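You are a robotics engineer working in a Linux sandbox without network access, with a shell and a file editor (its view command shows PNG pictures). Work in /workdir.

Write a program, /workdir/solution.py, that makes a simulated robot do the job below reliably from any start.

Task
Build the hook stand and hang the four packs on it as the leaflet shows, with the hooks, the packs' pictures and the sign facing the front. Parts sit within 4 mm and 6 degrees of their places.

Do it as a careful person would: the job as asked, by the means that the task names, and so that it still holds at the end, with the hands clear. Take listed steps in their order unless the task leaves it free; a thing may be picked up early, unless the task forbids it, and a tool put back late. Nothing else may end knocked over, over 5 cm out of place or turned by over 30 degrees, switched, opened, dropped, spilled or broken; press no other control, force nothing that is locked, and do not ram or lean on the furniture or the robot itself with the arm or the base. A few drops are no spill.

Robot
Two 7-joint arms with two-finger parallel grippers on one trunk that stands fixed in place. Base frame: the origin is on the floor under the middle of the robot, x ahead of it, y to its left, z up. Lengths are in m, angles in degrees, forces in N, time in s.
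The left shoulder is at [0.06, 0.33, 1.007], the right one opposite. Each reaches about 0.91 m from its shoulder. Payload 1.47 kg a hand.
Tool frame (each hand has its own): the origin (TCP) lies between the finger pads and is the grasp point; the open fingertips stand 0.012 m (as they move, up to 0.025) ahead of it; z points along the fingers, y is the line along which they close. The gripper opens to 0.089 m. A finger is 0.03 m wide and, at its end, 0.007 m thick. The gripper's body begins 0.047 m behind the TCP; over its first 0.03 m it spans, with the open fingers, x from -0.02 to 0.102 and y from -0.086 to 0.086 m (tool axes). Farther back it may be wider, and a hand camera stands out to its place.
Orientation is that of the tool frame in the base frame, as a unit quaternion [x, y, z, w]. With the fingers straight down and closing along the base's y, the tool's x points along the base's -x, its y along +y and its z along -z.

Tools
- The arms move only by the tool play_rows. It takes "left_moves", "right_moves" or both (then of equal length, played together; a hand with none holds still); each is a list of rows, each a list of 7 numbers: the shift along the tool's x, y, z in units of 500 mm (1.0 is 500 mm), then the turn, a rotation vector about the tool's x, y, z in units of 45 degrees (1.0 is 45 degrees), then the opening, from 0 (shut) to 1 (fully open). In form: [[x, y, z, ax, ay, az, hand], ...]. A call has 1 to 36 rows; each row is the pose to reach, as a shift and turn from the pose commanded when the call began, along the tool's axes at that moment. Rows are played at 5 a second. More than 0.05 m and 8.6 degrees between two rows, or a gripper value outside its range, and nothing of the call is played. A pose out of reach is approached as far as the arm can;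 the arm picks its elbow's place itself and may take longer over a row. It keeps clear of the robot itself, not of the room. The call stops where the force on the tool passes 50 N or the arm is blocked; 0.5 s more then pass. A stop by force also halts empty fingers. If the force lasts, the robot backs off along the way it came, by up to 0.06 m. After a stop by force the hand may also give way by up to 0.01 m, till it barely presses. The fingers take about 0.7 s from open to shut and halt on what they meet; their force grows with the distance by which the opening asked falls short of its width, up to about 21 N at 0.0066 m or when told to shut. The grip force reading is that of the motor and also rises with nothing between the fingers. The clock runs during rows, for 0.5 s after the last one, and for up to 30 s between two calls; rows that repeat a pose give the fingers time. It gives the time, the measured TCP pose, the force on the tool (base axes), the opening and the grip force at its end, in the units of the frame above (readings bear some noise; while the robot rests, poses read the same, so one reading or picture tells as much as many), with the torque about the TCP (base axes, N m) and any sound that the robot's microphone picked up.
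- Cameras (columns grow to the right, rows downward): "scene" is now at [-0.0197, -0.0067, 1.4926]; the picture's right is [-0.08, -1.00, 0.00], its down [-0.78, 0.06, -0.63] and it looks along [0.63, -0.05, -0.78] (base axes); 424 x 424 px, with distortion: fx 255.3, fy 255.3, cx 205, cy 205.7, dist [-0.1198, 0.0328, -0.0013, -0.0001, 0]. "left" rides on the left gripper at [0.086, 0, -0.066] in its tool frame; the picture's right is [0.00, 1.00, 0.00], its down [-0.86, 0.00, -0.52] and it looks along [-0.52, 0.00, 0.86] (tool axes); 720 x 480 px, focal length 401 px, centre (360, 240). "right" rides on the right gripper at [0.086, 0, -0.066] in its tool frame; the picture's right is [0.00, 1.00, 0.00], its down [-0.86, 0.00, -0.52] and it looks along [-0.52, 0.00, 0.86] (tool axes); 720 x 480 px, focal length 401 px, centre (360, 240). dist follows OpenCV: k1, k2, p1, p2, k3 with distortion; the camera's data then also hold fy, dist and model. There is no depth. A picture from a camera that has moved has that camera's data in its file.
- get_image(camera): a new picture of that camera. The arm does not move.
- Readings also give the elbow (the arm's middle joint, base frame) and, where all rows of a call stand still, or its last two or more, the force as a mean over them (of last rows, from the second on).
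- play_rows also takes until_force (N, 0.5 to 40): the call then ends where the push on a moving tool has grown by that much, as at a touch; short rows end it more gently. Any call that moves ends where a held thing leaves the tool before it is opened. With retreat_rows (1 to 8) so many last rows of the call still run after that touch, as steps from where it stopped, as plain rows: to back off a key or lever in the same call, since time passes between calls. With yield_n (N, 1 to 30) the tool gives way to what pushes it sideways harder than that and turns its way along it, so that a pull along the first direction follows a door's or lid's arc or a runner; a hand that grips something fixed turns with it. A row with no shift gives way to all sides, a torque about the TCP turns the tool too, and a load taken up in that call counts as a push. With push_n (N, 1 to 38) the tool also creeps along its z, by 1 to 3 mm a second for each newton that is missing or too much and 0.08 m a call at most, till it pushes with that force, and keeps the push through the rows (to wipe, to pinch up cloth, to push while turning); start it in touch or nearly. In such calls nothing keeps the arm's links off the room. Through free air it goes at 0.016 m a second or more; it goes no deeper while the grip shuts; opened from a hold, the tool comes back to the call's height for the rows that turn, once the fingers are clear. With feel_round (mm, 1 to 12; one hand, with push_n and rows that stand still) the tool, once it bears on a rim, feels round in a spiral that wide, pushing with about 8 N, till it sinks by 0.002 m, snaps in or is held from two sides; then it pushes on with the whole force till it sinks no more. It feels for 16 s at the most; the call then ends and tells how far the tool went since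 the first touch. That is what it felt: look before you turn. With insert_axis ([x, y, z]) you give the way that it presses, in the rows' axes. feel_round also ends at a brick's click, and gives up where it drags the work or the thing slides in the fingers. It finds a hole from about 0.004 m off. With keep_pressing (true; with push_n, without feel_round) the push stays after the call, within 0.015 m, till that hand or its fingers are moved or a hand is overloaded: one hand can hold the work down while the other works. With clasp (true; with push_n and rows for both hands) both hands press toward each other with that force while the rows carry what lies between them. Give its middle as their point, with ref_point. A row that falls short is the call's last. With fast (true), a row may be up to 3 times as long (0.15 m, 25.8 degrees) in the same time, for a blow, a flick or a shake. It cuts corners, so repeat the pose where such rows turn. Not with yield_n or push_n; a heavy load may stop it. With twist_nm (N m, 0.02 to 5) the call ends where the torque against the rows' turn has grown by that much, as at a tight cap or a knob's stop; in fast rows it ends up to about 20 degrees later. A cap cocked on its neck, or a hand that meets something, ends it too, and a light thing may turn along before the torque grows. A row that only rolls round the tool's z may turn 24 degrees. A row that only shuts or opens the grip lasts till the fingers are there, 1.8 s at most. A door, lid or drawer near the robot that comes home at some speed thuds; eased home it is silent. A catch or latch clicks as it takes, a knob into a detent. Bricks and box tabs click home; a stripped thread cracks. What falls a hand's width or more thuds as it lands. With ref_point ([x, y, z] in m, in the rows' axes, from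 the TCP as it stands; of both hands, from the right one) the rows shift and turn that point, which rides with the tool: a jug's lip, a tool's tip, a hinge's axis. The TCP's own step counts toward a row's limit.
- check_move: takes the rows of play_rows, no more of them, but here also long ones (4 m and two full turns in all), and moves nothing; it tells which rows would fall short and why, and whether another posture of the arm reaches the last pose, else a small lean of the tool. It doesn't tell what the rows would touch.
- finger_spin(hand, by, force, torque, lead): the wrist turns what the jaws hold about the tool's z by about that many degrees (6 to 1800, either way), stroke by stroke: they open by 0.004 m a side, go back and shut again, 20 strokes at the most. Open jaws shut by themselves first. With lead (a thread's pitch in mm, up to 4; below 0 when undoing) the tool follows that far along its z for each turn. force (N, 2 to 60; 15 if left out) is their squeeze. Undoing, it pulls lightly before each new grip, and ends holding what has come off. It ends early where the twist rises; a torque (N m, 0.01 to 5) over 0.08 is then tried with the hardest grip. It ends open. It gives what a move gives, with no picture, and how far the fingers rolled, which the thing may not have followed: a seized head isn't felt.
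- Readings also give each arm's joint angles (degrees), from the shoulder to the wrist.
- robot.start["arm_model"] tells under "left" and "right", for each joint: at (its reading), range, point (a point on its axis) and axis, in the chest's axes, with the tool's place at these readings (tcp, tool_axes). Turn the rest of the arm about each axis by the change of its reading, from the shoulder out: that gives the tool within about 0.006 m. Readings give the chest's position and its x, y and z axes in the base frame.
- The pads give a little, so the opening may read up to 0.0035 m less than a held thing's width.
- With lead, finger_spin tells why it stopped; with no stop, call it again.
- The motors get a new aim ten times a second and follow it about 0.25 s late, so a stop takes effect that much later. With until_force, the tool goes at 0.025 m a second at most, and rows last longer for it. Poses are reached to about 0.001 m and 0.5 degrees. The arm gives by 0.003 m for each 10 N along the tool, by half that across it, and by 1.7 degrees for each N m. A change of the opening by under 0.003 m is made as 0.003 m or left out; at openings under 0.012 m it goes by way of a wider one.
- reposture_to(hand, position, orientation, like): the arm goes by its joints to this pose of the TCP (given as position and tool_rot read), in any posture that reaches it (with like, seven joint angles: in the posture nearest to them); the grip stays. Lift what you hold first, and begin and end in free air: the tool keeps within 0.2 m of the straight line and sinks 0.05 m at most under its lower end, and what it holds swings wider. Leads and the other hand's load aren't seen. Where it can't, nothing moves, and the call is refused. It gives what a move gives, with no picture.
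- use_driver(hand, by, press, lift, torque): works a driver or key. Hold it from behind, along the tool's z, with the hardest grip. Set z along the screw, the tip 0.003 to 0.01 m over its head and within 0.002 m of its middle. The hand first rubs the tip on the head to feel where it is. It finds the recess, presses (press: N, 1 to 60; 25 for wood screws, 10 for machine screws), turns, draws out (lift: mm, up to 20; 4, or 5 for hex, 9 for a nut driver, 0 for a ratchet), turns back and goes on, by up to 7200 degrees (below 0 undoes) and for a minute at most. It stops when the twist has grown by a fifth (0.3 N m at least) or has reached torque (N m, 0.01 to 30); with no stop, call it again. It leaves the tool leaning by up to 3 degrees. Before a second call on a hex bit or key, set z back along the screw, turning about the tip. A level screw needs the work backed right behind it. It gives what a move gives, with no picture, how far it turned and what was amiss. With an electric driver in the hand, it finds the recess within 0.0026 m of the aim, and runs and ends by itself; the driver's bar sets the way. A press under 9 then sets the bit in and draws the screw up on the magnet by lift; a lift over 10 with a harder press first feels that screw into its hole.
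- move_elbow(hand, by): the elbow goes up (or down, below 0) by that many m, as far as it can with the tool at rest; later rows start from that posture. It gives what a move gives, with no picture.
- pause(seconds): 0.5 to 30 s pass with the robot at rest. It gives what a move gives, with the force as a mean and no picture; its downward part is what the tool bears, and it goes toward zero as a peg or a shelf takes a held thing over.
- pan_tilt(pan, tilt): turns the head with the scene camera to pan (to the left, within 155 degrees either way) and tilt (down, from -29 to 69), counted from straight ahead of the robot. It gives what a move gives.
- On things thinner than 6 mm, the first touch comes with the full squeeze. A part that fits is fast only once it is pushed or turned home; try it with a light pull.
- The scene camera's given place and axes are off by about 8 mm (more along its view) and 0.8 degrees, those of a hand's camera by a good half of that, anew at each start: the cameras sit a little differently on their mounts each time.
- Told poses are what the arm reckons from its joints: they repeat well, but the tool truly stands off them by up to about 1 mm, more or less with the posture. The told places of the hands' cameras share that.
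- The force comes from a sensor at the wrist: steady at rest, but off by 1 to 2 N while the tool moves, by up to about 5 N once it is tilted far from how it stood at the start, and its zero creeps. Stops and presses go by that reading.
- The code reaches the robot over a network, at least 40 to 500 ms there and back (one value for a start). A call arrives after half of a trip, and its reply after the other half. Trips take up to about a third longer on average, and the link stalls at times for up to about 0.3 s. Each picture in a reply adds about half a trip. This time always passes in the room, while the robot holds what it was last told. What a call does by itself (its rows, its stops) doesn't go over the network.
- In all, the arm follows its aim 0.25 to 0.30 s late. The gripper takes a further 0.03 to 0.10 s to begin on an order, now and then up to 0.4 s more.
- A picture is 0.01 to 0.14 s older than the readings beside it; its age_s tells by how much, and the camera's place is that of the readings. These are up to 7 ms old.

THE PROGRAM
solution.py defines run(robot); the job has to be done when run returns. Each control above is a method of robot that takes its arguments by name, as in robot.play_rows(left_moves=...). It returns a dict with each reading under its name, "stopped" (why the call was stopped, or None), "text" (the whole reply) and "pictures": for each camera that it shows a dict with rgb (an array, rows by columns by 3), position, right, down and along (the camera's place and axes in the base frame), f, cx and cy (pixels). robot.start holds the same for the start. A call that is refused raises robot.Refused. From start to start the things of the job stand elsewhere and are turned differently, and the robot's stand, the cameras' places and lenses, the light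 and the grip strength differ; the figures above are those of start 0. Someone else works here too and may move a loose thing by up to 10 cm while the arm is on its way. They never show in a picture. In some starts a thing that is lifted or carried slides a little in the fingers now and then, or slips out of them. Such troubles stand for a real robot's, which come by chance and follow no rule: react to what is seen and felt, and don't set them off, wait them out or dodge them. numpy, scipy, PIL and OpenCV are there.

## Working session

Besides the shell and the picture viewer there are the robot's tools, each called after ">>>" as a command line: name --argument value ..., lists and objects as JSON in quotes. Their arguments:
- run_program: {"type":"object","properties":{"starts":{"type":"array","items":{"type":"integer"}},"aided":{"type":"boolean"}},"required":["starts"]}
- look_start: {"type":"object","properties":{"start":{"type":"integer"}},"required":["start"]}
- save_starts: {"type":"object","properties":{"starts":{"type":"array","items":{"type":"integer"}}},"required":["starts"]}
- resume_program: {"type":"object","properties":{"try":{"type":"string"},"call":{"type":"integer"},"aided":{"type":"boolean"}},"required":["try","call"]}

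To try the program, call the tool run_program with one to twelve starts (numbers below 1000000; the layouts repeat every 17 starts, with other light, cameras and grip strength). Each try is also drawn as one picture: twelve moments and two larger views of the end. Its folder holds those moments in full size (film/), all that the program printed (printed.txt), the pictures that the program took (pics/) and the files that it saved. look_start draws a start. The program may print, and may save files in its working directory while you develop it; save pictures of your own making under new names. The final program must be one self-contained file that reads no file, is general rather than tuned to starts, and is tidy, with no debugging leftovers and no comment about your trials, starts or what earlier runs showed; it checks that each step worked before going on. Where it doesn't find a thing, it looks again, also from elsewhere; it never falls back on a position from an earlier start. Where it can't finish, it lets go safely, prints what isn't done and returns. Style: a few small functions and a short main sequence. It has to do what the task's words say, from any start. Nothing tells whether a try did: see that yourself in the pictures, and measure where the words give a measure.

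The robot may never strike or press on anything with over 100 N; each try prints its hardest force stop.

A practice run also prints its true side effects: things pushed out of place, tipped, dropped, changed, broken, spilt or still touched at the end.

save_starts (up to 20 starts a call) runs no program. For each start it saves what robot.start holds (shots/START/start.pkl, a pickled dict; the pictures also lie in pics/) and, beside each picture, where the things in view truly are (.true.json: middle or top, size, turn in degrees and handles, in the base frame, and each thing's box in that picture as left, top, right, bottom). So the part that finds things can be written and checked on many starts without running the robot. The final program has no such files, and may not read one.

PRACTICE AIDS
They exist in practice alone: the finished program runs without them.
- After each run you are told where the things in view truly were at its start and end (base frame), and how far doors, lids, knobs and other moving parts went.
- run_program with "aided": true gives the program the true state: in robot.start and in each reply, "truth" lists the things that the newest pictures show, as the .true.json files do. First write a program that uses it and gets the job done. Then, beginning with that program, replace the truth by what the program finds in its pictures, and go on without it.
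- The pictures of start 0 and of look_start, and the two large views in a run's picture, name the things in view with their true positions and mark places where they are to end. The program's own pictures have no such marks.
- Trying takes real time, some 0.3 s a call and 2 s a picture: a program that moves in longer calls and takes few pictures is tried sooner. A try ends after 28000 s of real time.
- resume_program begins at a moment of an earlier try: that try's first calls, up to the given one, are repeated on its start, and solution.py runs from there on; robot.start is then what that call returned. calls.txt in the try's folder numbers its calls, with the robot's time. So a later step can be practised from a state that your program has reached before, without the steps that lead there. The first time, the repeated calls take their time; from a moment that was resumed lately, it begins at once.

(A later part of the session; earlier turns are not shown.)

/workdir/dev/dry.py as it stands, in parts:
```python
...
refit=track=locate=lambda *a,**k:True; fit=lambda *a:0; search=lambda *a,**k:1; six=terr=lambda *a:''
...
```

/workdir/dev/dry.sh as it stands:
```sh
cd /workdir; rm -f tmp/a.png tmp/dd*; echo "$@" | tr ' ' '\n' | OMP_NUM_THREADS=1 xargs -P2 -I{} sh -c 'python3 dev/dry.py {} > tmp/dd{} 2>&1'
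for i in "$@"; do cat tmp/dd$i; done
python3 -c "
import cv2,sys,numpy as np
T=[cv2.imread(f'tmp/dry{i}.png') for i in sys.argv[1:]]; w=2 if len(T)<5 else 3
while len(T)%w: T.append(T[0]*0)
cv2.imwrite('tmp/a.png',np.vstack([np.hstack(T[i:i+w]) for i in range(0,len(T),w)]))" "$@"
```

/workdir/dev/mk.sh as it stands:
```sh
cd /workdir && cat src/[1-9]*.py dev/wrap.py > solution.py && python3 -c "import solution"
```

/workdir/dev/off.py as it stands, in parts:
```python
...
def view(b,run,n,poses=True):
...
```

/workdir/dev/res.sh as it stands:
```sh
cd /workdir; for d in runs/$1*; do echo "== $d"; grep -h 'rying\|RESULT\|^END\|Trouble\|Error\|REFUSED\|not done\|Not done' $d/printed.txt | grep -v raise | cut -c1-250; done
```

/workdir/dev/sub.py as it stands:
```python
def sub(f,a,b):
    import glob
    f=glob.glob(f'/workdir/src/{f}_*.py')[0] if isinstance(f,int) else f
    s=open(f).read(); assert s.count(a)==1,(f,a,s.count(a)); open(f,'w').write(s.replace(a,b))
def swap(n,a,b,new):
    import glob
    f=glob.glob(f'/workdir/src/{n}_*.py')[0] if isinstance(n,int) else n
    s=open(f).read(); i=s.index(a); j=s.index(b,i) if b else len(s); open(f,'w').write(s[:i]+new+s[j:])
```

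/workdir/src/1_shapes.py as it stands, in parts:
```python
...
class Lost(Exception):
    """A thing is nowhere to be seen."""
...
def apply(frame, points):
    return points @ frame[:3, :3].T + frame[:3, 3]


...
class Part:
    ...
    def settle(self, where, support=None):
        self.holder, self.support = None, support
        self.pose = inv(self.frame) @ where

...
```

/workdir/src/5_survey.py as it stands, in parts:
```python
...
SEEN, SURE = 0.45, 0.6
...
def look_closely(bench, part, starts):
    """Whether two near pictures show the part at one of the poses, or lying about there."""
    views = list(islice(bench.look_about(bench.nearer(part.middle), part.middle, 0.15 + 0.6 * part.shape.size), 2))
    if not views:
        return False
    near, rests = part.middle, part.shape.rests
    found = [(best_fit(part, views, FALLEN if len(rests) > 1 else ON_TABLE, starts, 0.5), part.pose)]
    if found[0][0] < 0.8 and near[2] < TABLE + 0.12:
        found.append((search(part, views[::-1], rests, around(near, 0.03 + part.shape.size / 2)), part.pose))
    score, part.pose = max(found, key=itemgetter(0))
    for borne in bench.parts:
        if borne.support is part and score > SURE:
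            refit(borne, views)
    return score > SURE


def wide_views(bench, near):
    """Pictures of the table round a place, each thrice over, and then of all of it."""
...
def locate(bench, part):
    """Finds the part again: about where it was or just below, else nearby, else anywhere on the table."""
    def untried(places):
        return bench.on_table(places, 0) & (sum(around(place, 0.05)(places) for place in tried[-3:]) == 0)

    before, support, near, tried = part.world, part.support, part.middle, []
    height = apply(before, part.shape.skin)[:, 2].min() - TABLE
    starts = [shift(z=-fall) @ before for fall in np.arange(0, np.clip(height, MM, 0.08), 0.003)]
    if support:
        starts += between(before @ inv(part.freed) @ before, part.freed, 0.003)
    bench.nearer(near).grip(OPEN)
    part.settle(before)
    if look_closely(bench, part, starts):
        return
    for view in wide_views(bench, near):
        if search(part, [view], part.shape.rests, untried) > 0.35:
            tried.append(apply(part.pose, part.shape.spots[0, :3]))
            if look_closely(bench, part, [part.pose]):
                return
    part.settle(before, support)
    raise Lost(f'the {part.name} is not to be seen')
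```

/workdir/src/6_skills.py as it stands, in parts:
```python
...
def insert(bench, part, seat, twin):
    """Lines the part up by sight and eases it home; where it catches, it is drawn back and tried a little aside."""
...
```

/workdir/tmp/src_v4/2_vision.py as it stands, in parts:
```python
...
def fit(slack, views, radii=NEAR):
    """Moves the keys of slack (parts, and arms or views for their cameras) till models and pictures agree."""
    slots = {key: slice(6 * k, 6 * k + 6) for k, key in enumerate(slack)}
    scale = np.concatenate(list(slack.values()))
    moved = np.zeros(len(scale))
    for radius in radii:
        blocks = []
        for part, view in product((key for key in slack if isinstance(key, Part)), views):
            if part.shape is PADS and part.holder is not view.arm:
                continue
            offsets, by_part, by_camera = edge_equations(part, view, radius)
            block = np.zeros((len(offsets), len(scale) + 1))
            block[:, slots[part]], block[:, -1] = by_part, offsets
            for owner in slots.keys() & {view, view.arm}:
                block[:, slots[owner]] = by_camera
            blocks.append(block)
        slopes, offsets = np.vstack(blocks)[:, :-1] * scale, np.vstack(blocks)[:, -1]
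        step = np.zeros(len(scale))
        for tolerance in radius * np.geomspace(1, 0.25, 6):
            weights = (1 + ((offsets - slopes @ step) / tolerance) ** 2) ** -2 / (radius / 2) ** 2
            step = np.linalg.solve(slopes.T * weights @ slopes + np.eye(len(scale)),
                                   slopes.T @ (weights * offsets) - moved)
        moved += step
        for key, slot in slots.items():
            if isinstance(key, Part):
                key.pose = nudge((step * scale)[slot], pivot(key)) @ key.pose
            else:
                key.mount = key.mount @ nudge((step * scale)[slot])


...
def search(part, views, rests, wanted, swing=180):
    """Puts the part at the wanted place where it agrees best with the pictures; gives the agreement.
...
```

```bash
cd /workdir; cat > tmp/e.py <<'E'
import sys; sys.path.insert(0,'dev')
from sub import *
sub(2,"for owner in slots.keys() & {view, view.arm}:","for owner in slots.keys() & ({view.arm} if part.holder is view.arm else {view.arm, view}):")
sub(5,'''"""Whether two near pictures show the part at one of the poses, or lying about there."""''','''"""How well two near pictures show the part at one of the poses, or lying about there."""''')
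sub(5,"""    if not views:
        return False
""","""    if not views:
        return 0
""")
sub(5,"""borne.support is part and score > SURE:
            refit(borne, views)
    return score > SURE""","""borne.support is part and score > SEEN:
            refit(borne, views)
    return score""")
swap(5,"    if look_closely(bench, part, starts):",None,'''    best, views = (look_closely(bench, part, starts), part.pose), wide_views(bench, near)
    while best[0] < SURE and (view := next(views, None)):
        if search(part, [view], part.shape.rests, untried) > 0.35:
            tried.append(apply(part.pose, part.shape.spots[0, :3]))
            best = max(best, (look_closely(bench, part, [part.pose]), part.pose), key=itemgetter(0))
    part.pose = best[1]
    if best[0] < SEEN:
        part.settle(before, support)
        raise Lost(f'the {part.name} is not to be seen')
''')
E
python3 tmp/e.py; sh dev/mk.sh; (python3 tmp/c3.py 024_start24 024_start25 > tmp/o1 2>&1 &  python3 tmp/c3.py 022_start13 020_start10 > tmp/o2 2>&1; wait); cat tmp/o1 tmp/o2 | grep -v old.*rms; cat dev/dry.py | head -70
```

```text
024_start24/ sway  [0. 0.1 0. 0. ] [ 3.2 -0.3 -0.5][ 0.3 -0.1 0.2] [-0. 0.1 -0.1 0.3] [-1.3 -6.6 0.1][-0.3 0.2 -0. ] sw [0.5 0.5 0.6 0.7 0.6 0.4] rms 1.29
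024_start24/ sway2  [-0. 0. -0. 0.] [ 3.2 -0.3 -0.5][ 0.3 -0.1 0.1] [-0.1 0.1 -0.1 0.2] [-1.3 -6.7 0.1][-0.3 0.2 -0. ] sw [0.5 0.5 0.8 1.1 0.9 0.7] rms 1.31
024_start25/ sway  [0.1 0.2 0.2 0.3] [-0.1 -4.9 -0.1][ 0.1 -0.3 0.2] [-0.1 0. -0. -0. ] [ 1.1 -0.1 -4.7][-0.2 -0.3 0.1] sw [0.3 0.4 0.3 0.5 0.7 0.3] rms 0.61
024_start25/ sway2  [0. 0.1 0.1 0.1] [-0.1 -4.8 -0.1][ 0.1 -0.2 0.1] [-0.1 0. -0. -0. ] [ 1.1 -0. -4.7][-0.2 -0.3 0.1] sw [0.5 0.6 0.7 0.9 1.3 0.9] rms 0.61
{'old': np.float64(1.1391322945409144), 'sway': np.float64(0.951075371298369), 'sway2': np.float64(0.96133882887472)}
022_start13/ sway  [ 0.1 -0.2 0. -0.2] [-1. -0.2 -6.2][0. 0.4 0. ] [-0.1 0.1 -0.1 0.1] [-2.9 2.3 0.3][ 0.5 -0.1 0.2] sw [0.3 0.4 0.4 0.4 0.4 0.2] rms 0.81
022_start13/ sway2  [ 0.1 -0.1 0.1 -0.1] [-1. -0.2 -6.2][0. 0.4 0. ] [-0.1 0.1 -0.1 0. ] [-2.9 2.4 0.3][ 0.5 -0.1 0.2] sw [0.4 0.5 0.4 0.6 0.8 0.5] rms 0.79
020_start10/ sway  [ 0.1 -0. 0.1 0. ] [ 1.8 -5.9 -1.1][ 0.6 -0.5 -0.4] [-0.1 -0.1 -0. 0. ] [-1.9 -5.8 2.6][-0.6 0.3 0.2] sw [0.3 0.5 0.3 0.5 0.4 0.2] rms 0.68
020_start10/ sway2  [ 0.1 -0.1 0. -0. ] [ 1.8 -5.9 -1.1][ 0.6 -0.5 -0.4] [-0. -0. -0. 0.] [-2. -5.8 2.6][-0.6 0.3 0.2] sw [0.4 0.6 0.4 0.9 0.8 0.5] rms 0.66
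{'old': np.float64(1.3439187729467101), 'sway': np.float64(0.7426879685576783), 'sway2': np.float64(0.7250578008284906)}
import pickle,sys,time,glob,os
exec(''.join(open(f).read() for f in sorted(glob.glob('/workdir/src/[1-9]*.py'))))
np.set_printoptions(suppress=True,precision=0,linewidth=200)
N={'base':'stand base','board':'parts board','cross bar':'cross bar','sign':'offer sign','red pack':'hair tie pack','green pack':'dental floss pack','yellow pack':'plaster pack','purple pack':'lip balm pack','leaflet':'leaflet'}
def truth(i):
    if i<9:
        T={t['name']:t for r in pickle.load(open(f'/workdir/runs/007_start{i}/survey.pkl','rb')) for t in r['truth']}
    else:
        d=[d for d in sorted(glob.glob(f'/workdir/runs/*_start{i}')) if glob.glob(d+'/v0*.pkl')][0]
        T={t['name']:t for f in sorted(glob.glob(d+'/v*.pkl'))[:10] for t in pickle.load(open(f,'rb'))['truth']}
    return {k:shift(*T[v]['centre'][:2],TABLE)@turn('z',T[v]['yaw']) for k,v in N.items()}
class R: Refused=ValueError
LOG=[]
def swing(s,q): s.joints=q; s.tool=s.aim=s.forward(q)[0]; LOG.append('.')
Arm.swing=swing
def play(goals,**o):
    for a,g in goals.items():
        q=a.solve(g[-1],a.joints)
        if q is None: LOG.append('UNREACH')
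        else: a.joints=q
        a.tool=a.aim=g[-1]; a.width=max(a.opening,W[0])
    return True
W=[0]
Arm.look=lambda s,p:type('V',(),dict(camera=s.tool@s.mount))
refit=track=locate=lambda *a,**k:True; fit=lambda *a:0; search=lambda *a,**k:1; six=terr=lambda *a:''
_reach=reach_for
def reach_for(b,a,p,g):
    W[0]=g.width; T=p.world@g.entry; LOG.append(' %s:%s%.0f'%(p.name.split()[0][:4],a.side[0],np.degrees(np.arccos(min(-T[2,2],1))))+('@%.0f'%(g.tool[0,3]*1000) if p.shape in(BAR,SIGN) else '')); _reach(b,a,p,g)
_sv=side_view
def side_view(*a):
    r=_sv(*a); LOG.append('s' if r else 'NOSIDE'); return r
_pt=plan_towing
def plan_towing(b):
    l,t=_pt(b); LOG.append(' TOW%.1f'%remoteness(outer_reaches(b),b.base.pose)); return l,t
_route=Bench.route
def route(b,a,q):
    try: return _route(b,a,q)
    except Trouble:
        P=b.obstacles(a); _p('NOWAY',np.degrees(a.joints),np.degrees(q),a.tool[:3,3]*1000,a.forward(q)[0][:3,3]*1000,[[round(gap(*s,P)*1000) for s in b.solids(a,j)] for j in (a.joints,q)]); raise
Bench.route=route
def survey(b):
    B[:]=[b]
    for p in b.parts: p.pose=TR.get(p.name)
    for p,T in zip(b.posts+b.hooks,[shift(x,.06,.012) for x in(.045,-.045)]+[shift(x,-.015,.05)@turn('x',2) for x in(.072,.024,-.024,-.072)]): p.pose,p.support=T,b.board
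    B.append(outer_reaches(b))
read_leaflet=lambda b:[b.packs[k] for k in(0,2,1,3)]
B=[]; _p=print
def print(*a):
    if 'rying' in a[0] and os.environ.get('STOP','1')=='1': raise ValueError(a[0])
    if 'TOWED' not in a[0]: _p(*a)
def draw(b,i):
    im=np.full((300,560,3),235,'u1'); L=b.leaflet.pose[:3,3]; px=lambda P:np.int32(np.c_[280-(P[:,1]-L[1])*400,290-(P[:,0]-.3)*400])
    cv2.polylines(im,[px(np.array([(L[0]-.61,L[1]-.7),(L[0]-.61,L[1]+.7)])),px(np.array([(L[0],L[1]-.31),(L[0]-.12,L[1]-.31),(L[0]-.12,L[1]+.31),(L[0],L[1]+.31)]))],False,(0,0,0))
    for a in b.arms: cv2.circle(im,tuple(map(int,px(a.points[:1])[0])),int(.68*400),(200,200,200))
    C=dict(base=(160,130,0),board=(70,130,200),cross=(0,0,0),sign=(0,180,255),red=(0,0,255),green=(0,160,0),yellow=(0,220,220),purple=(200,0,140),post=(90,90,90),hook=(90,90,90))
    for p in b.parts[:-1]:
        c=C[p.name.split()[0]]
        for u in px(apply(p.world,p.shape.skin)): cv2.circle(im,tuple(map(int,u)),1,c,-1)
    for p in [p for p in b.parts[:-1] if p.name in TR]: cv2.polylines(im,[cv2.convexHull(px(apply(TR[p.name],p.shape.skin)))],True,C[p.name.split()[0]])
    cv2.putText(im,str(i),(5,20),0,.7,(0,0,0),2); cv2.imwrite(f'/workdir/tmp/dry{i}.png',im)
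if __name__=='__main__':
  for i in map(int,sys.argv[1:]):
    r=R(); r.start=pickle.load(open(f'/workdir/shots/{i}/start.pkl','rb')); TR=truth(i); t=time.time(); LOG.clear()
    try: run(r)
    except Exception as e: LOG.append(' FAIL '+repr(e))
    _p(i,''.join(LOG),'%.0fs'%(time.time()-t),'remote %.3f'%remoteness(B[1],B[0].base.pose),flush=True)
    draw(B[0],i)
```

```bash
cd /workdir; sed -i "s/^refit=track=locate=/Arm.weigh=lambda s:0; is_perched=lambda *a:False\nrefit=track=locate=/" dev/dry.py; sed -i "s/^refit=track=locate=/confirm=refit=track=locate=/" dev/dry.py; timeout 500 sh dev/dry.sh 1 9; sh dev/mk.sh
```

```text
1  TOW50.1 cros:l0@-66..... base:l0... TOW0.4 post:l10.......sss post:l30.......sss..... cros:l10@-3....sss hook:l2....... hook:l2..... hook:l10...... hook:l20.... red:l10.... purp:r20..... yell:r20..... gree:r20............ sign:l10@-1.......sss.. 62s remote 0.415
9  TOW0.6 post:l0.....sss post:l10.........sss...... cros:l10@-108.....sss hook:l2....... hook:l2.... hook:l2..... hook:l10...... red:r0.... gree:r0........ purp:r0..... yell:l13............ sign:r0@-0.......sss.. 66s remote 0.561
```

>>> run_program --starts '[22,24,34,35,36,37,38,40,44,45,48,50]' --aided true

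```text
start 22: the program ran to its end; ended at 1573 s after 745 calls; force stops 0; side effects: none; picture: runs/025_start22/film.png
truly, at the start (base frame, m): stand base middle [0.744, -0.132, 0.765], turned 99.0 degrees; stand post middle [0.754, 0.279, 0.853], turned -66.0 degrees; stand post middle [0.791, 0.197, 0.853], turned -66.0 degrees; cross bar middle [0.575, -0.186, 0.753], turned -84.0 degrees; display hook middle [0.646, 0.26, 0.78], turned -66.0 degrees; display hook middle [0.666, 0.216, 0.78], turned -66.0 degrees; display hook middle [0.686, 0.172, 0.78], turned -66.0 degrees; display hook middle [0.706, 0.129, 0.78], turned -66.0 degrees; hair tie pack middle [0.733, -0.49, 0.788], turned -50.0 degrees; dental floss pack middle [0.681, -0.363, 0.788], turned -106.0 degrees; plaster pack middle [0.562, -0.383, 0.788], turned -87.0 degrees; lip balm pack middle [0.791, -0.385, 0.788], turned -105.0 degrees; offer sign middle [0.487, -0.107, 0.769], turned 80.0 degrees
truly, at the end (base frame, m): stand base middle [0.535, -0.089, 0.765], turned 85.0 degrees; stand post middle [0.493, -0.221, 0.849], turned -95.0 degrees; stand post middle [0.519, 0.048, 0.849], turned -95.0 degrees; cross bar middle [0.507, -0.087, 0.921], turned -95.0 degrees; display hook middle [0.546, 0.008, 0.919], turned 85.0 degrees; display hook middle [0.54, -0.058, 0.919], turned 85.0 degrees; display hook middle [0.534, -0.123, 0.919], turned 85.0 degrees; display hook middle [0.528, -0.189, 0.919], turned 85.0 degrees; hair tie pack middle [0.534, -0.19, 0.874], turned 85.0 degrees; dental floss pack middle [0.54, -0.124, 0.874], turned 85.0 degrees; plaster pack middle [0.546, -0.058, 0.874], turned 84.0 degrees; lip balm pack middle [0.552,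 0.008, 0.874], turned 84.0 degrees; offer sign middle [0.508, -0.087, 0.959], turned 85.0 degrees

start 24: the program ran to its end; ended at 936 s after 491 calls; force stops 0; side effects: none; picture: runs/025_start24/film.png
truly, at the start (base frame, m): stand base middle [0.673, -0.027, 0.765], turned -145.0 degrees; stand post middle [0.649, 0.325, 0.853], turned -117.0 degrees; stand post middle [0.607, 0.245, 0.853], turned -117.0 degrees; cross bar middle [0.46, -0.124, 0.753], turned -96.0 degrees; display hook middle [0.568, 0.398, 0.78], turned -117.0 degrees; display hook middle [0.546, 0.355, 0.78], turned -117.0 degrees; display hook middle [0.524, 0.313, 0.78], turned -117.0 degrees; display hook middle [0.502, 0.27, 0.78], turned -117.0 degrees; hair tie pack middle [0.531, -0.414, 0.788], turned -143.0 degrees; dental floss pack middle [0.626, -0.219, 0.788], turned -63.0 degrees; plaster pack middle [0.449, -0.35, 0.788], turned -136.0 degrees; lip balm pack middle [0.716, -0.31, 0.788], turned -93.0 degrees; offer sign middle [0.387, -0.09, 0.769], turned -82.0 degrees; parts board middle [0.575, 0.313, 0.765], turned -117.0 degrees; leaflet middle [0.934, -0.05, 1.013], turned -90.0 degrees
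truly, at the end (base frame, m): stand base middle [0.496, 0.011, 0.765], turned -103.0 degrees; stand post middle [0.556, 0.136, 0.849], turned -103.0 degrees; stand post middle [0.494, -0.127, 0.849], turned -103.0 degrees; cross bar middle [0.524, 0.004, 0.921], turned -103.0 degrees; display hook middle [0.472, -0.085, 0.919], turned -103.0 degrees; display hook middle [0.487, -0.021, 0.919], turned -103.0 degrees; display hook middle [0.502, 0.044, 0.919], turned -103.0 degrees; display hook middle [0.517, 0.108, 0.919], turned -103.0 degrees; hair tie pack middle [0.512, 0.108, 0.874], turned -103.0 degrees; dental floss pack middle [0.497, 0.046, 0.874], turned -103.0 degrees; plaster pack middle [0.48, -0.02, 0.874], turned -103.0 degrees; lip balm pack middle [0.467, -0.084, 0.874], turned -103.0 degrees; offer sign middle [0.523, 0.005, 0.959], turned -103.0 degrees

start 34: the program ran to its end; ended at 972 s after 543 calls; force stops 0; side effects: none; picture: runs/025_start34/film.png
truly, at the start (base frame, m): stand base middle [0.814, -0.133, 0.765], turned 122.0 degrees; stand post middle [0.625, 0.32, 0.853], turned -61.0 degrees; stand post middle [0.668, 0.241, 0.853], turned -61.0 degrees; cross bar middle [0.615, -0.059, 0.753], turned 80.0 degrees; display hook middle [0.519, 0.294, 0.78], turned -61.0 degrees; display hook middle [0.542, 0.251, 0.78], turned -61.0 degrees; display hook middle [0.565, 0.209, 0.78], turned -61.0 degrees; display hook middle [0.588, 0.167, 0.78], turned -61.0 degrees; hair tie pack middle [0.586, -0.497, 0.788], turned -73.0 degrees; dental floss pack middle [0.639, -0.285, 0.788], turned 177.0 degrees; plaster pack middle [0.553, -0.254, 0.788], turned -78.0 degrees; lip balm pack middle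 [0.663, -0.476, 0.788], turned -167.0 degrees; offer sign middle [0.503, -0.126, 0.769], turned 89.0 degrees; parts board middle [0.594, 0.252, 0.765], turned -61.0 degrees
truly, at the end (base frame, m): stand base middle [0.568, -0.074, 0.765], turned 101.0 degrees; stand post middle [0.565, -0.212, 0.849], turned -79.0 degrees; stand post middle [0.515, 0.053, 0.849], turned -79.0 degrees; cross bar middle [0.541, -0.079, 0.921], turned -79.0 degrees; display hook middle [0.552, 0.023, 0.919], turned 101.0 degrees; display hook middle [0.564, -0.042, 0.919], turned 101.0 degrees; display hook middle [0.577, -0.106, 0.919], turned 101.0 degrees; display hook middle [0.589, -0.171, 0.919], turned 101.0 degrees; hair tie pack middle [0.594, -0.169, 0.874], turned 101.0 degrees; dental floss pack middle [0.583, -0.104, 0.874], turned 101.0 degrees; plaster pack middle [0.57, -0.04, 0.874], turned 101.0 degrees; lip balm pack middle [0.557, 0.025, 0.874], turned 101.0 degrees; offer sign middle [0.542, -0.079, 0.959], turned 101.0 degrees

start 35: the program ran to its end; ended at 824 s after 413 calls; force stops 0; side effects: hk pack1 is still touched; picture: runs/025_start35/film.png
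truly, at the start (base frame, m): stand base middle [0.672, 0.102, 0.765], turned -67.0 degrees; stand post middle [0.629, 0.533, 0.853], turned -68.0 degrees; cross bar middle [0.516, 0.104, 0.753], turned -94.0 degrees; display hook middle [0.522, 0.519, 0.78], turned -68.0 degrees; display hook middle [0.54, 0.474, 0.78], turned -68.0 degrees; display hook middle [0.558, 0.43, 0.78], turned -68.0 degrees; display hook middle [0.576, 0.385, 0.78], turned -68.0 degrees; hair tie pack middle [0.527, -0.164, 0.788], turned -85.0 degrees; dental floss pack middle [0.744, -0.161, 0.788], turned -128.0 degrees; plaster pack middle [0.627, -0.137, 0.788], turned 34.0 degrees; lip balm pack middle [0.644, -0.292, 0.788], turned -47.0 degrees; offer sign middle [0.457, 0.033, 0.769], turned 91.0 degrees; parts board middle [0.591, 0.469, 0.765], turned -68.0 degrees
truly, at the end (base frame, m): stand base middle [0.619, 0.149, 0.765], turned -54.0 degrees; stand post middle [0.564, 0.276, 0.849], turned -54.0 degrees; stand post middle [0.722, 0.057, 0.849], turned -144.0 degrees; cross bar middle [0.642, 0.166, 0.921], turned -54.0 degrees; display hook middle [0.637, 0.122, 0.919], turned -54.0 degrees; display hook middle [0.598, 0.175, 0.919], turned -54.0 degrees; display hook middle [0.56, 0.228, 0.919], turned -54.0 degrees; hair tie pack middle [0.553, 0.223, 0.874], turned -54.0 degrees; dental floss pack middle [0.595, 0.171, 0.876], turned -54.0 degrees; plaster pack middle [0.632, 0.118, 0.874], turned -54.0 degrees; lip balm pack middle [0.672, 0.063, 0.874], turned -54.0 degrees; offer sign middle [0.457, 0.033, 0.769], turned 91.0 degrees; parts board middle [0.589, 0.469, 0.765], turned -68.0 degrees; leaflet middle [0.984, 0.1, 1.013], turned -90.0 degrees

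start 36: the program ran to its end; ended at 892 s after 460 calls; force stops 0; side effects: none; picture: runs/025_start36/film.png
truly, at the start (base frame, m): stand base middle [0.665, 0.017, 0.765], turned -106.0 degrees; stand post middle [0.748, 0.406, 0.853], turned -66.0 degrees; stand post middle [0.785, 0.324, 0.853], turned -66.0 degrees; cross bar middle [0.523, -0.024, 0.753], turned 91.0 degrees; display hook middle [0.661, 0.344, 0.78], turned -66.0 degrees; display hook middle [0.68, 0.3, 0.78], turned -66.0 degrees; display hook middle [0.7, 0.256, 0.78], turned -66.0 degrees; hair tie pack middle [0.493, -0.312, 0.788], turned -42.0 degrees; dental floss pack middle [0.776, -0.227, 0.788], turned -76.0 degrees; plaster pack middle [0.543, -0.207, 0.788], turned -134.0 degrees; lip balm pack middle [0.622, -0.29, 0.788], turned -68.0 degrees; offer sign middle [0.446, 0.047, 0.769], turned 80.0 degrees
truly, at the end (base frame, m): stand base middle [0.579, 0.013, 0.765], turned -108.0 degrees; stand post middle [0.649, 0.133, 0.849], turned -108.0 degrees; stand post middle [0.565, -0.124, 0.849], turned -108.0 degrees; cross bar middle [0.606, 0.005, 0.921], turned 72.0 degrees; display hook middle [0.547, -0.079, 0.919], turned -108.0 degrees; display hook middle [0.567, -0.017, 0.919], turned -108.0 degrees; display hook middle [0.588, 0.046, 0.919], turned -108.0 degrees; display hook middle [0.608, 0.109, 0.919], turned -108.0 degrees; hair tie pack middle [0.601, 0.111, 0.874], turned -108.0 degrees; dental floss pack middle [0.581, 0.049, 0.874], turned -108.0 degrees; plaster pack middle [0.56, -0.014, 0.874], turned -108.0 degrees; lip balm pack middle [0.541, -0.077, 0.874], turned -108.0 degrees; offer sign middle [0.605,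 0.005, 0.959], turned -108.0 degrees

start 37: the program ran to its end; ended at 1224 s after 565 calls; force stops 0; side effects: none; picture: runs/025_start37/film.png
truly, at the start (base frame, m): stand base middle [0.671, -0.057, 0.765], turned 94.0 degrees; stand post middle [0.832, 0.27, 0.853], turned -111.0 degrees; stand post middle [0.8, 0.186, 0.853], turned -111.0 degrees; cross bar middle [0.565, 0.0, 0.753], turned -90.0 degrees; display hook middle [0.744, 0.333, 0.78], turned -111.0 degrees; display hook middle [0.727, 0.288, 0.78], turned -111.0 degrees; display hook middle [0.71, 0.243, 0.78], turned -111.0 degrees; display hook middle [0.693, 0.199, 0.78], turned -111.0 degrees; hair tie pack middle [0.491, -0.237, 0.788], turned 62.0 degrees; dental floss pack middle [0.759, -0.309, 0.788], turned -100.0 degrees; plaster pack middle [0.558, -0.195, 0.788], turned -110.0 degrees; offer sign middle [0.484, -0.023, 0.769], turned 81.0 degrees
truly, at the end (base frame, m): stand base middle [0.522, -0.077, 0.765], turned 89.0 degrees; stand post middle [0.49, -0.211, 0.849], turned 179.0 degrees; stand post middle [0.493, 0.059, 0.849], turned -91.0 degrees; cross bar middle [0.492, -0.077, 0.921], turned -91.0 degrees; display hook middle [0.531, 0.037, 0.754], turned 11.0 degrees; hair tie pack middle [0.474, -0.361, 0.788], turned 0.0 degrees; dental floss pack middle [0.759, -0.309, 0.788], turned -100.0 degrees; plaster pack middle [0.624, -0.56, 0.788], turned -150.0 degrees; lip balm pack middle [0.762, -0.399, 0.788], turned -113.0 degrees; offer sign middle [0.55, -0.479, 0.769], turned 60.0 degrees

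start 38: the program ran to its end; ended at 1012 s after 464 calls; force stops 0; side effects: none; picture: runs/025_start38/film.png
truly, at the start (base frame, m): stand base middle [0.754, -0.1, 0.765], turned 105.0 degrees; stand post middle [0.572, 0.316, 0.853], turned -90.0 degrees; stand post middle [0.573, 0.226, 0.853], turned -90.0 degrees; cross bar middle [0.544, -0.12, 0.753], turned -78.0 degrees; display hook middle [0.467, 0.342, 0.78], turned -90.0 degrees; display hook middle [0.467, 0.294, 0.78], turned -90.0 degrees; display hook middle [0.467, 0.246, 0.78], turned -90.0 degrees; display hook middle [0.468, 0.198, 0.78], turned -90.0 degrees; hair tie pack middle [0.594, -0.38, 0.788], turned 106.0 degrees; dental floss pack middle [0.613, -0.27, 0.788], turned -97.0 degrees; plaster pack middle [0.543, -0.332, 0.788], turned -69.0 degrees; lip balm pack middle [0.736, -0.363, 0.788], turned -69.0 degrees; offer sign middle [0.379, -0.015, 0.769], turned -94.0 degrees; parts board middle [0.513, 0.27, 0.765], turned -90.0 degrees
truly, at the end (base frame, m): stand base middle [0.517, -0.051, 0.765], turned 79.0 degrees; stand post middle [0.462, -0.178, 0.849], turned -101.0 degrees; stand post middle [0.514, 0.087, 0.849], turned -101.0 degrees; cross bar middle [0.489, -0.045, 0.921], turned -101.0 degrees; display hook middle [0.538, 0.045, 0.919], turned 79.0 degrees; display hook middle [0.525, -0.019, 0.919], turned 79.0 degrees; display hook middle [0.513, -0.085, 0.919], turned 79.0 degrees; display hook middle [0.5, -0.149, 0.919], turned 79.0 degrees; hair tie pack middle [0.507, -0.15, 0.875], turned 79.0 degrees; dental floss pack middle [0.517, -0.085, 0.874], turned 79.0 degrees; plaster pack middle [0.531, -0.02, 0.874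], turned 79.0 degrees; lip balm pack middle [0.545, 0.044, 0.874], turned 79.0 degrees; offer sign middle [0.49, -0.045, 0.959], turned 79.0 degrees

start 40: the program ran to its end; ended at 873 s after 441 calls; force stops 0; side effects: none; picture: runs/025_start40/film.png
truly, at the start (base frame, m): stand base middle [0.645, -0.096, 0.765], turned 80.0 degrees; stand post middle [0.526, 0.31, 0.853], turned -64.0 degrees; stand post middle [0.565, 0.229, 0.853], turned -64.0 degrees; cross bar middle [0.511, -0.202, 0.753], turned -87.0 degrees; display hook middle [0.42, 0.289, 0.78], turned -64.0 degrees; display hook middle [0.44, 0.246, 0.78], turned -64.0 degrees; display hook middle [0.461, 0.203, 0.78], turned -64.0 degrees; display hook middle [0.482, 0.159, 0.78], turned -64.0 degrees; hair tie pack middle [0.447, -0.411, 0.788], turned -77.0 degrees; dental floss pack middle [0.589, -0.305, 0.788], turned -130.0 degrees; plaster pack middle [0.537, -0.392, 0.788], turned 158.0 degrees; lip balm pack middle [0.678, -0.365, 0.788], turned -68.0 degrees; offer sign middle [0.394, -0.144, 0.769], turned -101.0 degrees; parts board middle [0.492, 0.244, 0.765], turned -64.0 degrees
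truly, at the end (base frame, m): stand base middle [0.525, -0.088, 0.765], turned 40.0 degrees; stand post middle [0.403, -0.153, 0.849], turned -50.0 degrees; stand post middle [0.609, 0.022, 0.849], turned -50.0 degrees; cross bar middle [0.507, -0.066, 0.921], turned -140.0 degrees; display hook middle [0.601, -0.026, 0.919], turned 40.0 degrees; display hook middle [0.551, -0.069, 0.919], turned 40.0 degrees; display hook middle [0.5, -0.111, 0.919], turned 40.0 degrees; display hook middle [0.45, -0.154, 0.919], turned 40.0 degrees; hair tie pack middle [0.454, -0.158, 0.874], turned 40.0 degrees; dental floss pack middle [0.504, -0.116, 0.874], turned 40.0 degrees; plaster pack middle [0.555, -0.073, 0.874], turned 40.0 degrees; lip balm pack middle [0.605, -0.03, 0.874], turned 40.0 degrees; offer sign middle [0.507, -0.067, 0.959], turned 40.0 degrees

start 44: the program ran to its end; ended at 935 s after 457 calls; force stops 0; side effects: none; picture: runs/025_start44/film.png
truly, at the start (base frame, m): stand base middle [0.684, -0.01, 0.765], turned 126.0 degrees; stand post middle [0.672, 0.454, 0.853], turned -61.0 degrees; stand post middle [0.716, 0.376, 0.853], turned -61.0 degrees; cross bar middle [0.475, 0.053, 0.753], turned -93.0 degrees; display hook middle [0.567, 0.427, 0.78], turned -61.0 degrees; display hook middle [0.591, 0.385, 0.78], turned -61.0 degrees; display hook middle [0.614, 0.343, 0.78], turned -61.0 degrees; display hook middle [0.638, 0.301, 0.78], turned -61.0 degrees; hair tie pack middle [0.399, -0.205, 0.788], turned -49.0 degrees; dental floss pack middle [0.708, -0.246, 0.788], turned -95.0 degrees; plaster pack middle [0.514, -0.214, 0.788], turned -86.0 degrees; lip balm pack middle [0.672, -0.313, 0.788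], turned -94.0 degrees; offer sign middle [0.421, 0.078, 0.769], turned -93.0 degrees
truly, at the end (base frame, m): stand base middle [0.577, 0.043, 0.765], turned 87.0 degrees; stand post middle [0.54, -0.091, 0.849], turned -93.0 degrees; stand post middle [0.556, 0.179, 0.849], turned -93.0 degrees; cross bar middle [0.549, 0.044, 0.921], turned -93.0 degrees; display hook middle [0.585, 0.142, 0.919], turned 87.0 degrees; display hook middle [0.581, 0.074, 0.919], turned 87.0 degrees; display hook middle [0.577, 0.01, 0.919], turned 87.0 degrees; display hook middle [0.573, -0.057, 0.919], turned 87.0 degrees; hair tie pack middle [0.579, -0.057, 0.874], turned 87.0 degrees; dental floss pack middle [0.584, 0.01, 0.874], turned 87.0 degrees; plaster pack middle [0.587, 0.074, 0.874], turned 86.0 degrees; lip balm pack middle [0.591, 0.141, 0.874], turned 87.0 degrees; offer sign middle [0.549, 0.044, 0.959], turned 87.0 degrees

start 45: the program ran to its end; ended at 1889 s after 747 calls; force stops 0; side effects: none; picture: runs/025_start45/film.png
truly, at the start (base frame, m): stand base middle [0.575, -0.044, 0.765], turned -98.0 degrees; stand post middle [0.673, 0.314, 0.853], turned -90.0 degrees; stand post middle [0.674, 0.224, 0.853], turned -90.0 degrees; cross bar middle [0.444, 0.025, 0.753], turned -91.0 degrees; display hook middle [0.568, 0.341, 0.78], turned -90.0 degrees; display hook middle [0.568, 0.293, 0.78], turned -90.0 degrees; display hook middle [0.569, 0.245, 0.78], turned -90.0 degrees; display hook middle [0.569, 0.197, 0.78], turned -90.0 degrees; hair tie pack middle [0.457, -0.39, 0.788], turned -101.0 degrees; dental floss pack middle [0.572, -0.29, 0.788], turned 130.0 degrees; plaster pack middle [0.407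, -0.261, 0.788], turned -135.0 degrees; lip balm pack middle [0.635, -0.297, 0.788], turned -83.0 degrees; offer sign middle [0.374, 0.022, 0.769], turned -85.0 degrees; parts board middle [0.614, 0.269, 0.765], turned -90.0 degrees
truly, at the end (base frame, m): stand base middle [0.525, -0.038, 0.765], turned -76.0 degrees; stand post middle [0.521, 0.1, 0.849], turned -76.0 degrees; stand post middle [0.586, -0.162, 0.849], turned -166.0 degrees; cross bar middle [0.554, -0.031, 0.921], turned -76.0 degrees; display hook middle [0.548, -0.133, 0.92], turned -76.0 degrees; display hook middle [0.532, -0.07, 0.919], turned -76.0 degrees; display hook middle [0.517, -0.007, 0.92], turned -76.0 degrees; display hook middle [0.501, 0.057, 0.919], turned -76.0 degrees; hair tie pack middle [0.457, -0.39, 0.788], turned -101.0 degrees; dental floss pack middle [0.572, -0.29, 0.788], turned 130.0 degrees; plaster pack middle [0.407, -0.261, 0.788], turned -135.0 degrees; lip balm pack middle [0.635, -0.297, 0.788], turned -83.0 degrees; offer sign middle [0.374, 0.022, 0.769], turned -85.0 degrees; parts board middle [0.613, 0.269, 0.765], turned -90.0 degrees

start 48: the program ran to its end; ended at 701 s after 426 calls; force stops 0; side effects: none; picture: runs/025_start48/film.png
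truly, at the start (base frame, m): stand base middle [0.688, 0.024, 0.765], turned -32.0 degrees; stand post middle [0.652, 0.407, 0.853], turned -58.0 degrees; stand post middle [0.699, 0.33, 0.853], turned -58.0 degrees; cross bar middle [0.46, -0.028, 0.753], turned -88.0 degrees; display hook middle [0.548, 0.375, 0.78], turned -58.0 degrees; display hook middle [0.573, 0.334, 0.78], turned -58.0 degrees; display hook middle [0.598, 0.293, 0.78], turned -58.0 degrees; display hook middle [0.623, 0.252, 0.78], turned -58.0 degrees; hair tie pack middle [0.421, -0.334, 0.788], turned -54.0 degrees; dental floss pack middle [0.578, -0.234, 0.788], turned -124.0 degrees; plaster pack middle [0.551, -0.311, 0.788], turned -87.0 degrees; lip balm pack middle [0.685, -0.283, 0.788], turned -88.0 degrees; offer sign middle [0.399, 0.167, 0.769], turned 85.0 degrees; parts board middle [0.624, 0.337, 0.765], turned -58.0 degrees
truly, at the end (base frame, m): stand base middle [0.62, 0.06, 0.765], turned -27.0 degrees; stand post middle [0.512, 0.146, 0.849], turned -27.0 degrees; stand post middle [0.754, 0.026, 0.849], turned -27.0 degrees; cross bar middle [0.632, 0.085, 0.921], turned -27.0 degrees; display hook middle [0.708, 0.014, 0.919], turned -27.0 degrees; display hook middle [0.649, 0.043, 0.919], turned -27.0 degrees; display hook middle [0.59, 0.072, 0.919], turned -27.0 degrees; display hook middle [0.531, 0.102, 0.919], turned -27.0 degrees; hair tie pack middle [0.529, 0.096, 0.874], turned -26.0 degrees; dental floss pack middle [0.588, 0.066, 0.874], turned -26.0 degrees; plaster pack middle [0.647, 0.038, 0.874], turned -26.0 degrees; lip balm pack middle [0.706, 0.008, 0.874], turned -26.0 degrees; offer sign middle [0.632, 0.085, 0.959], turned -27.0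 degrees

start 50: the program ran to its end; ended at 904 s after 457 calls; force stops 0; side effects: none; picture: runs/025_start50/film.png
truly, at the start (base frame, m): stand base middle [0.71, 0.088, 0.765], turned -74.0 degrees; stand post middle [0.805, 0.44, 0.853], turned -94.0 degrees; stand post middle [0.799, 0.351, 0.853], turned -94.0 degrees; cross bar middle [0.574, 0.126, 0.753], turned -92.0 degrees; display hook middle [0.702, 0.474, 0.78], turned -94.0 degrees; display hook middle [0.699, 0.426, 0.78], turned -94.0 degrees; display hook middle [0.696, 0.378, 0.78], turned -94.0 degrees; display hook middle [0.693, 0.33, 0.78], turned -94.0 degrees; hair tie pack middle [0.715, -0.319, 0.788], turned 59.0 degrees; dental floss pack middle [0.666, -0.194, 0.788], turned -64.0 degrees; plaster pack middle [0.566, -0.145, 0.788], turned -133.0 degrees; lip balm pack middle [0.763, -0.204, 0.788], turned -92.0 degrees; offer sign middle [0.483, 0.007, 0.769], turned 97.0 degrees; parts board middle [0.742, 0.399, 0.765], turned -94.0 degrees
truly, at the end (base frame, m): stand base middle [0.638, 0.137, 0.765], turned -52.0 degrees; stand post middle [0.577, 0.261, 0.849], turned -52.0 degrees; stand post middle [0.745, 0.049, 0.849], turned -142.0 degrees; cross bar middle [0.66, 0.154, 0.921], turned -52.0 degrees; display hook middle [0.698, 0.057, 0.919], turned -52.0 degrees; display hook middle [0.657, 0.11, 0.919], turned -52.0 degrees; display hook middle [0.615, 0.162, 0.919], turned -52.0 degrees; display hook middle [0.574, 0.214, 0.919], turned -52.0 degrees; hair tie pack middle [0.571, 0.21, 0.874], turned -50.0 degrees; dental floss pack middle [0.61, 0.159, 0.874], turned -52.0 degrees; plaster pack middle [0.652, 0.106,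 0.874], turned -52.0 degrees; lip balm pack middle [0.694, 0.053, 0.874], turned -51.0 degrees; offer sign middle [0.659, 0.154, 0.959], turned -52.0 degrees
```

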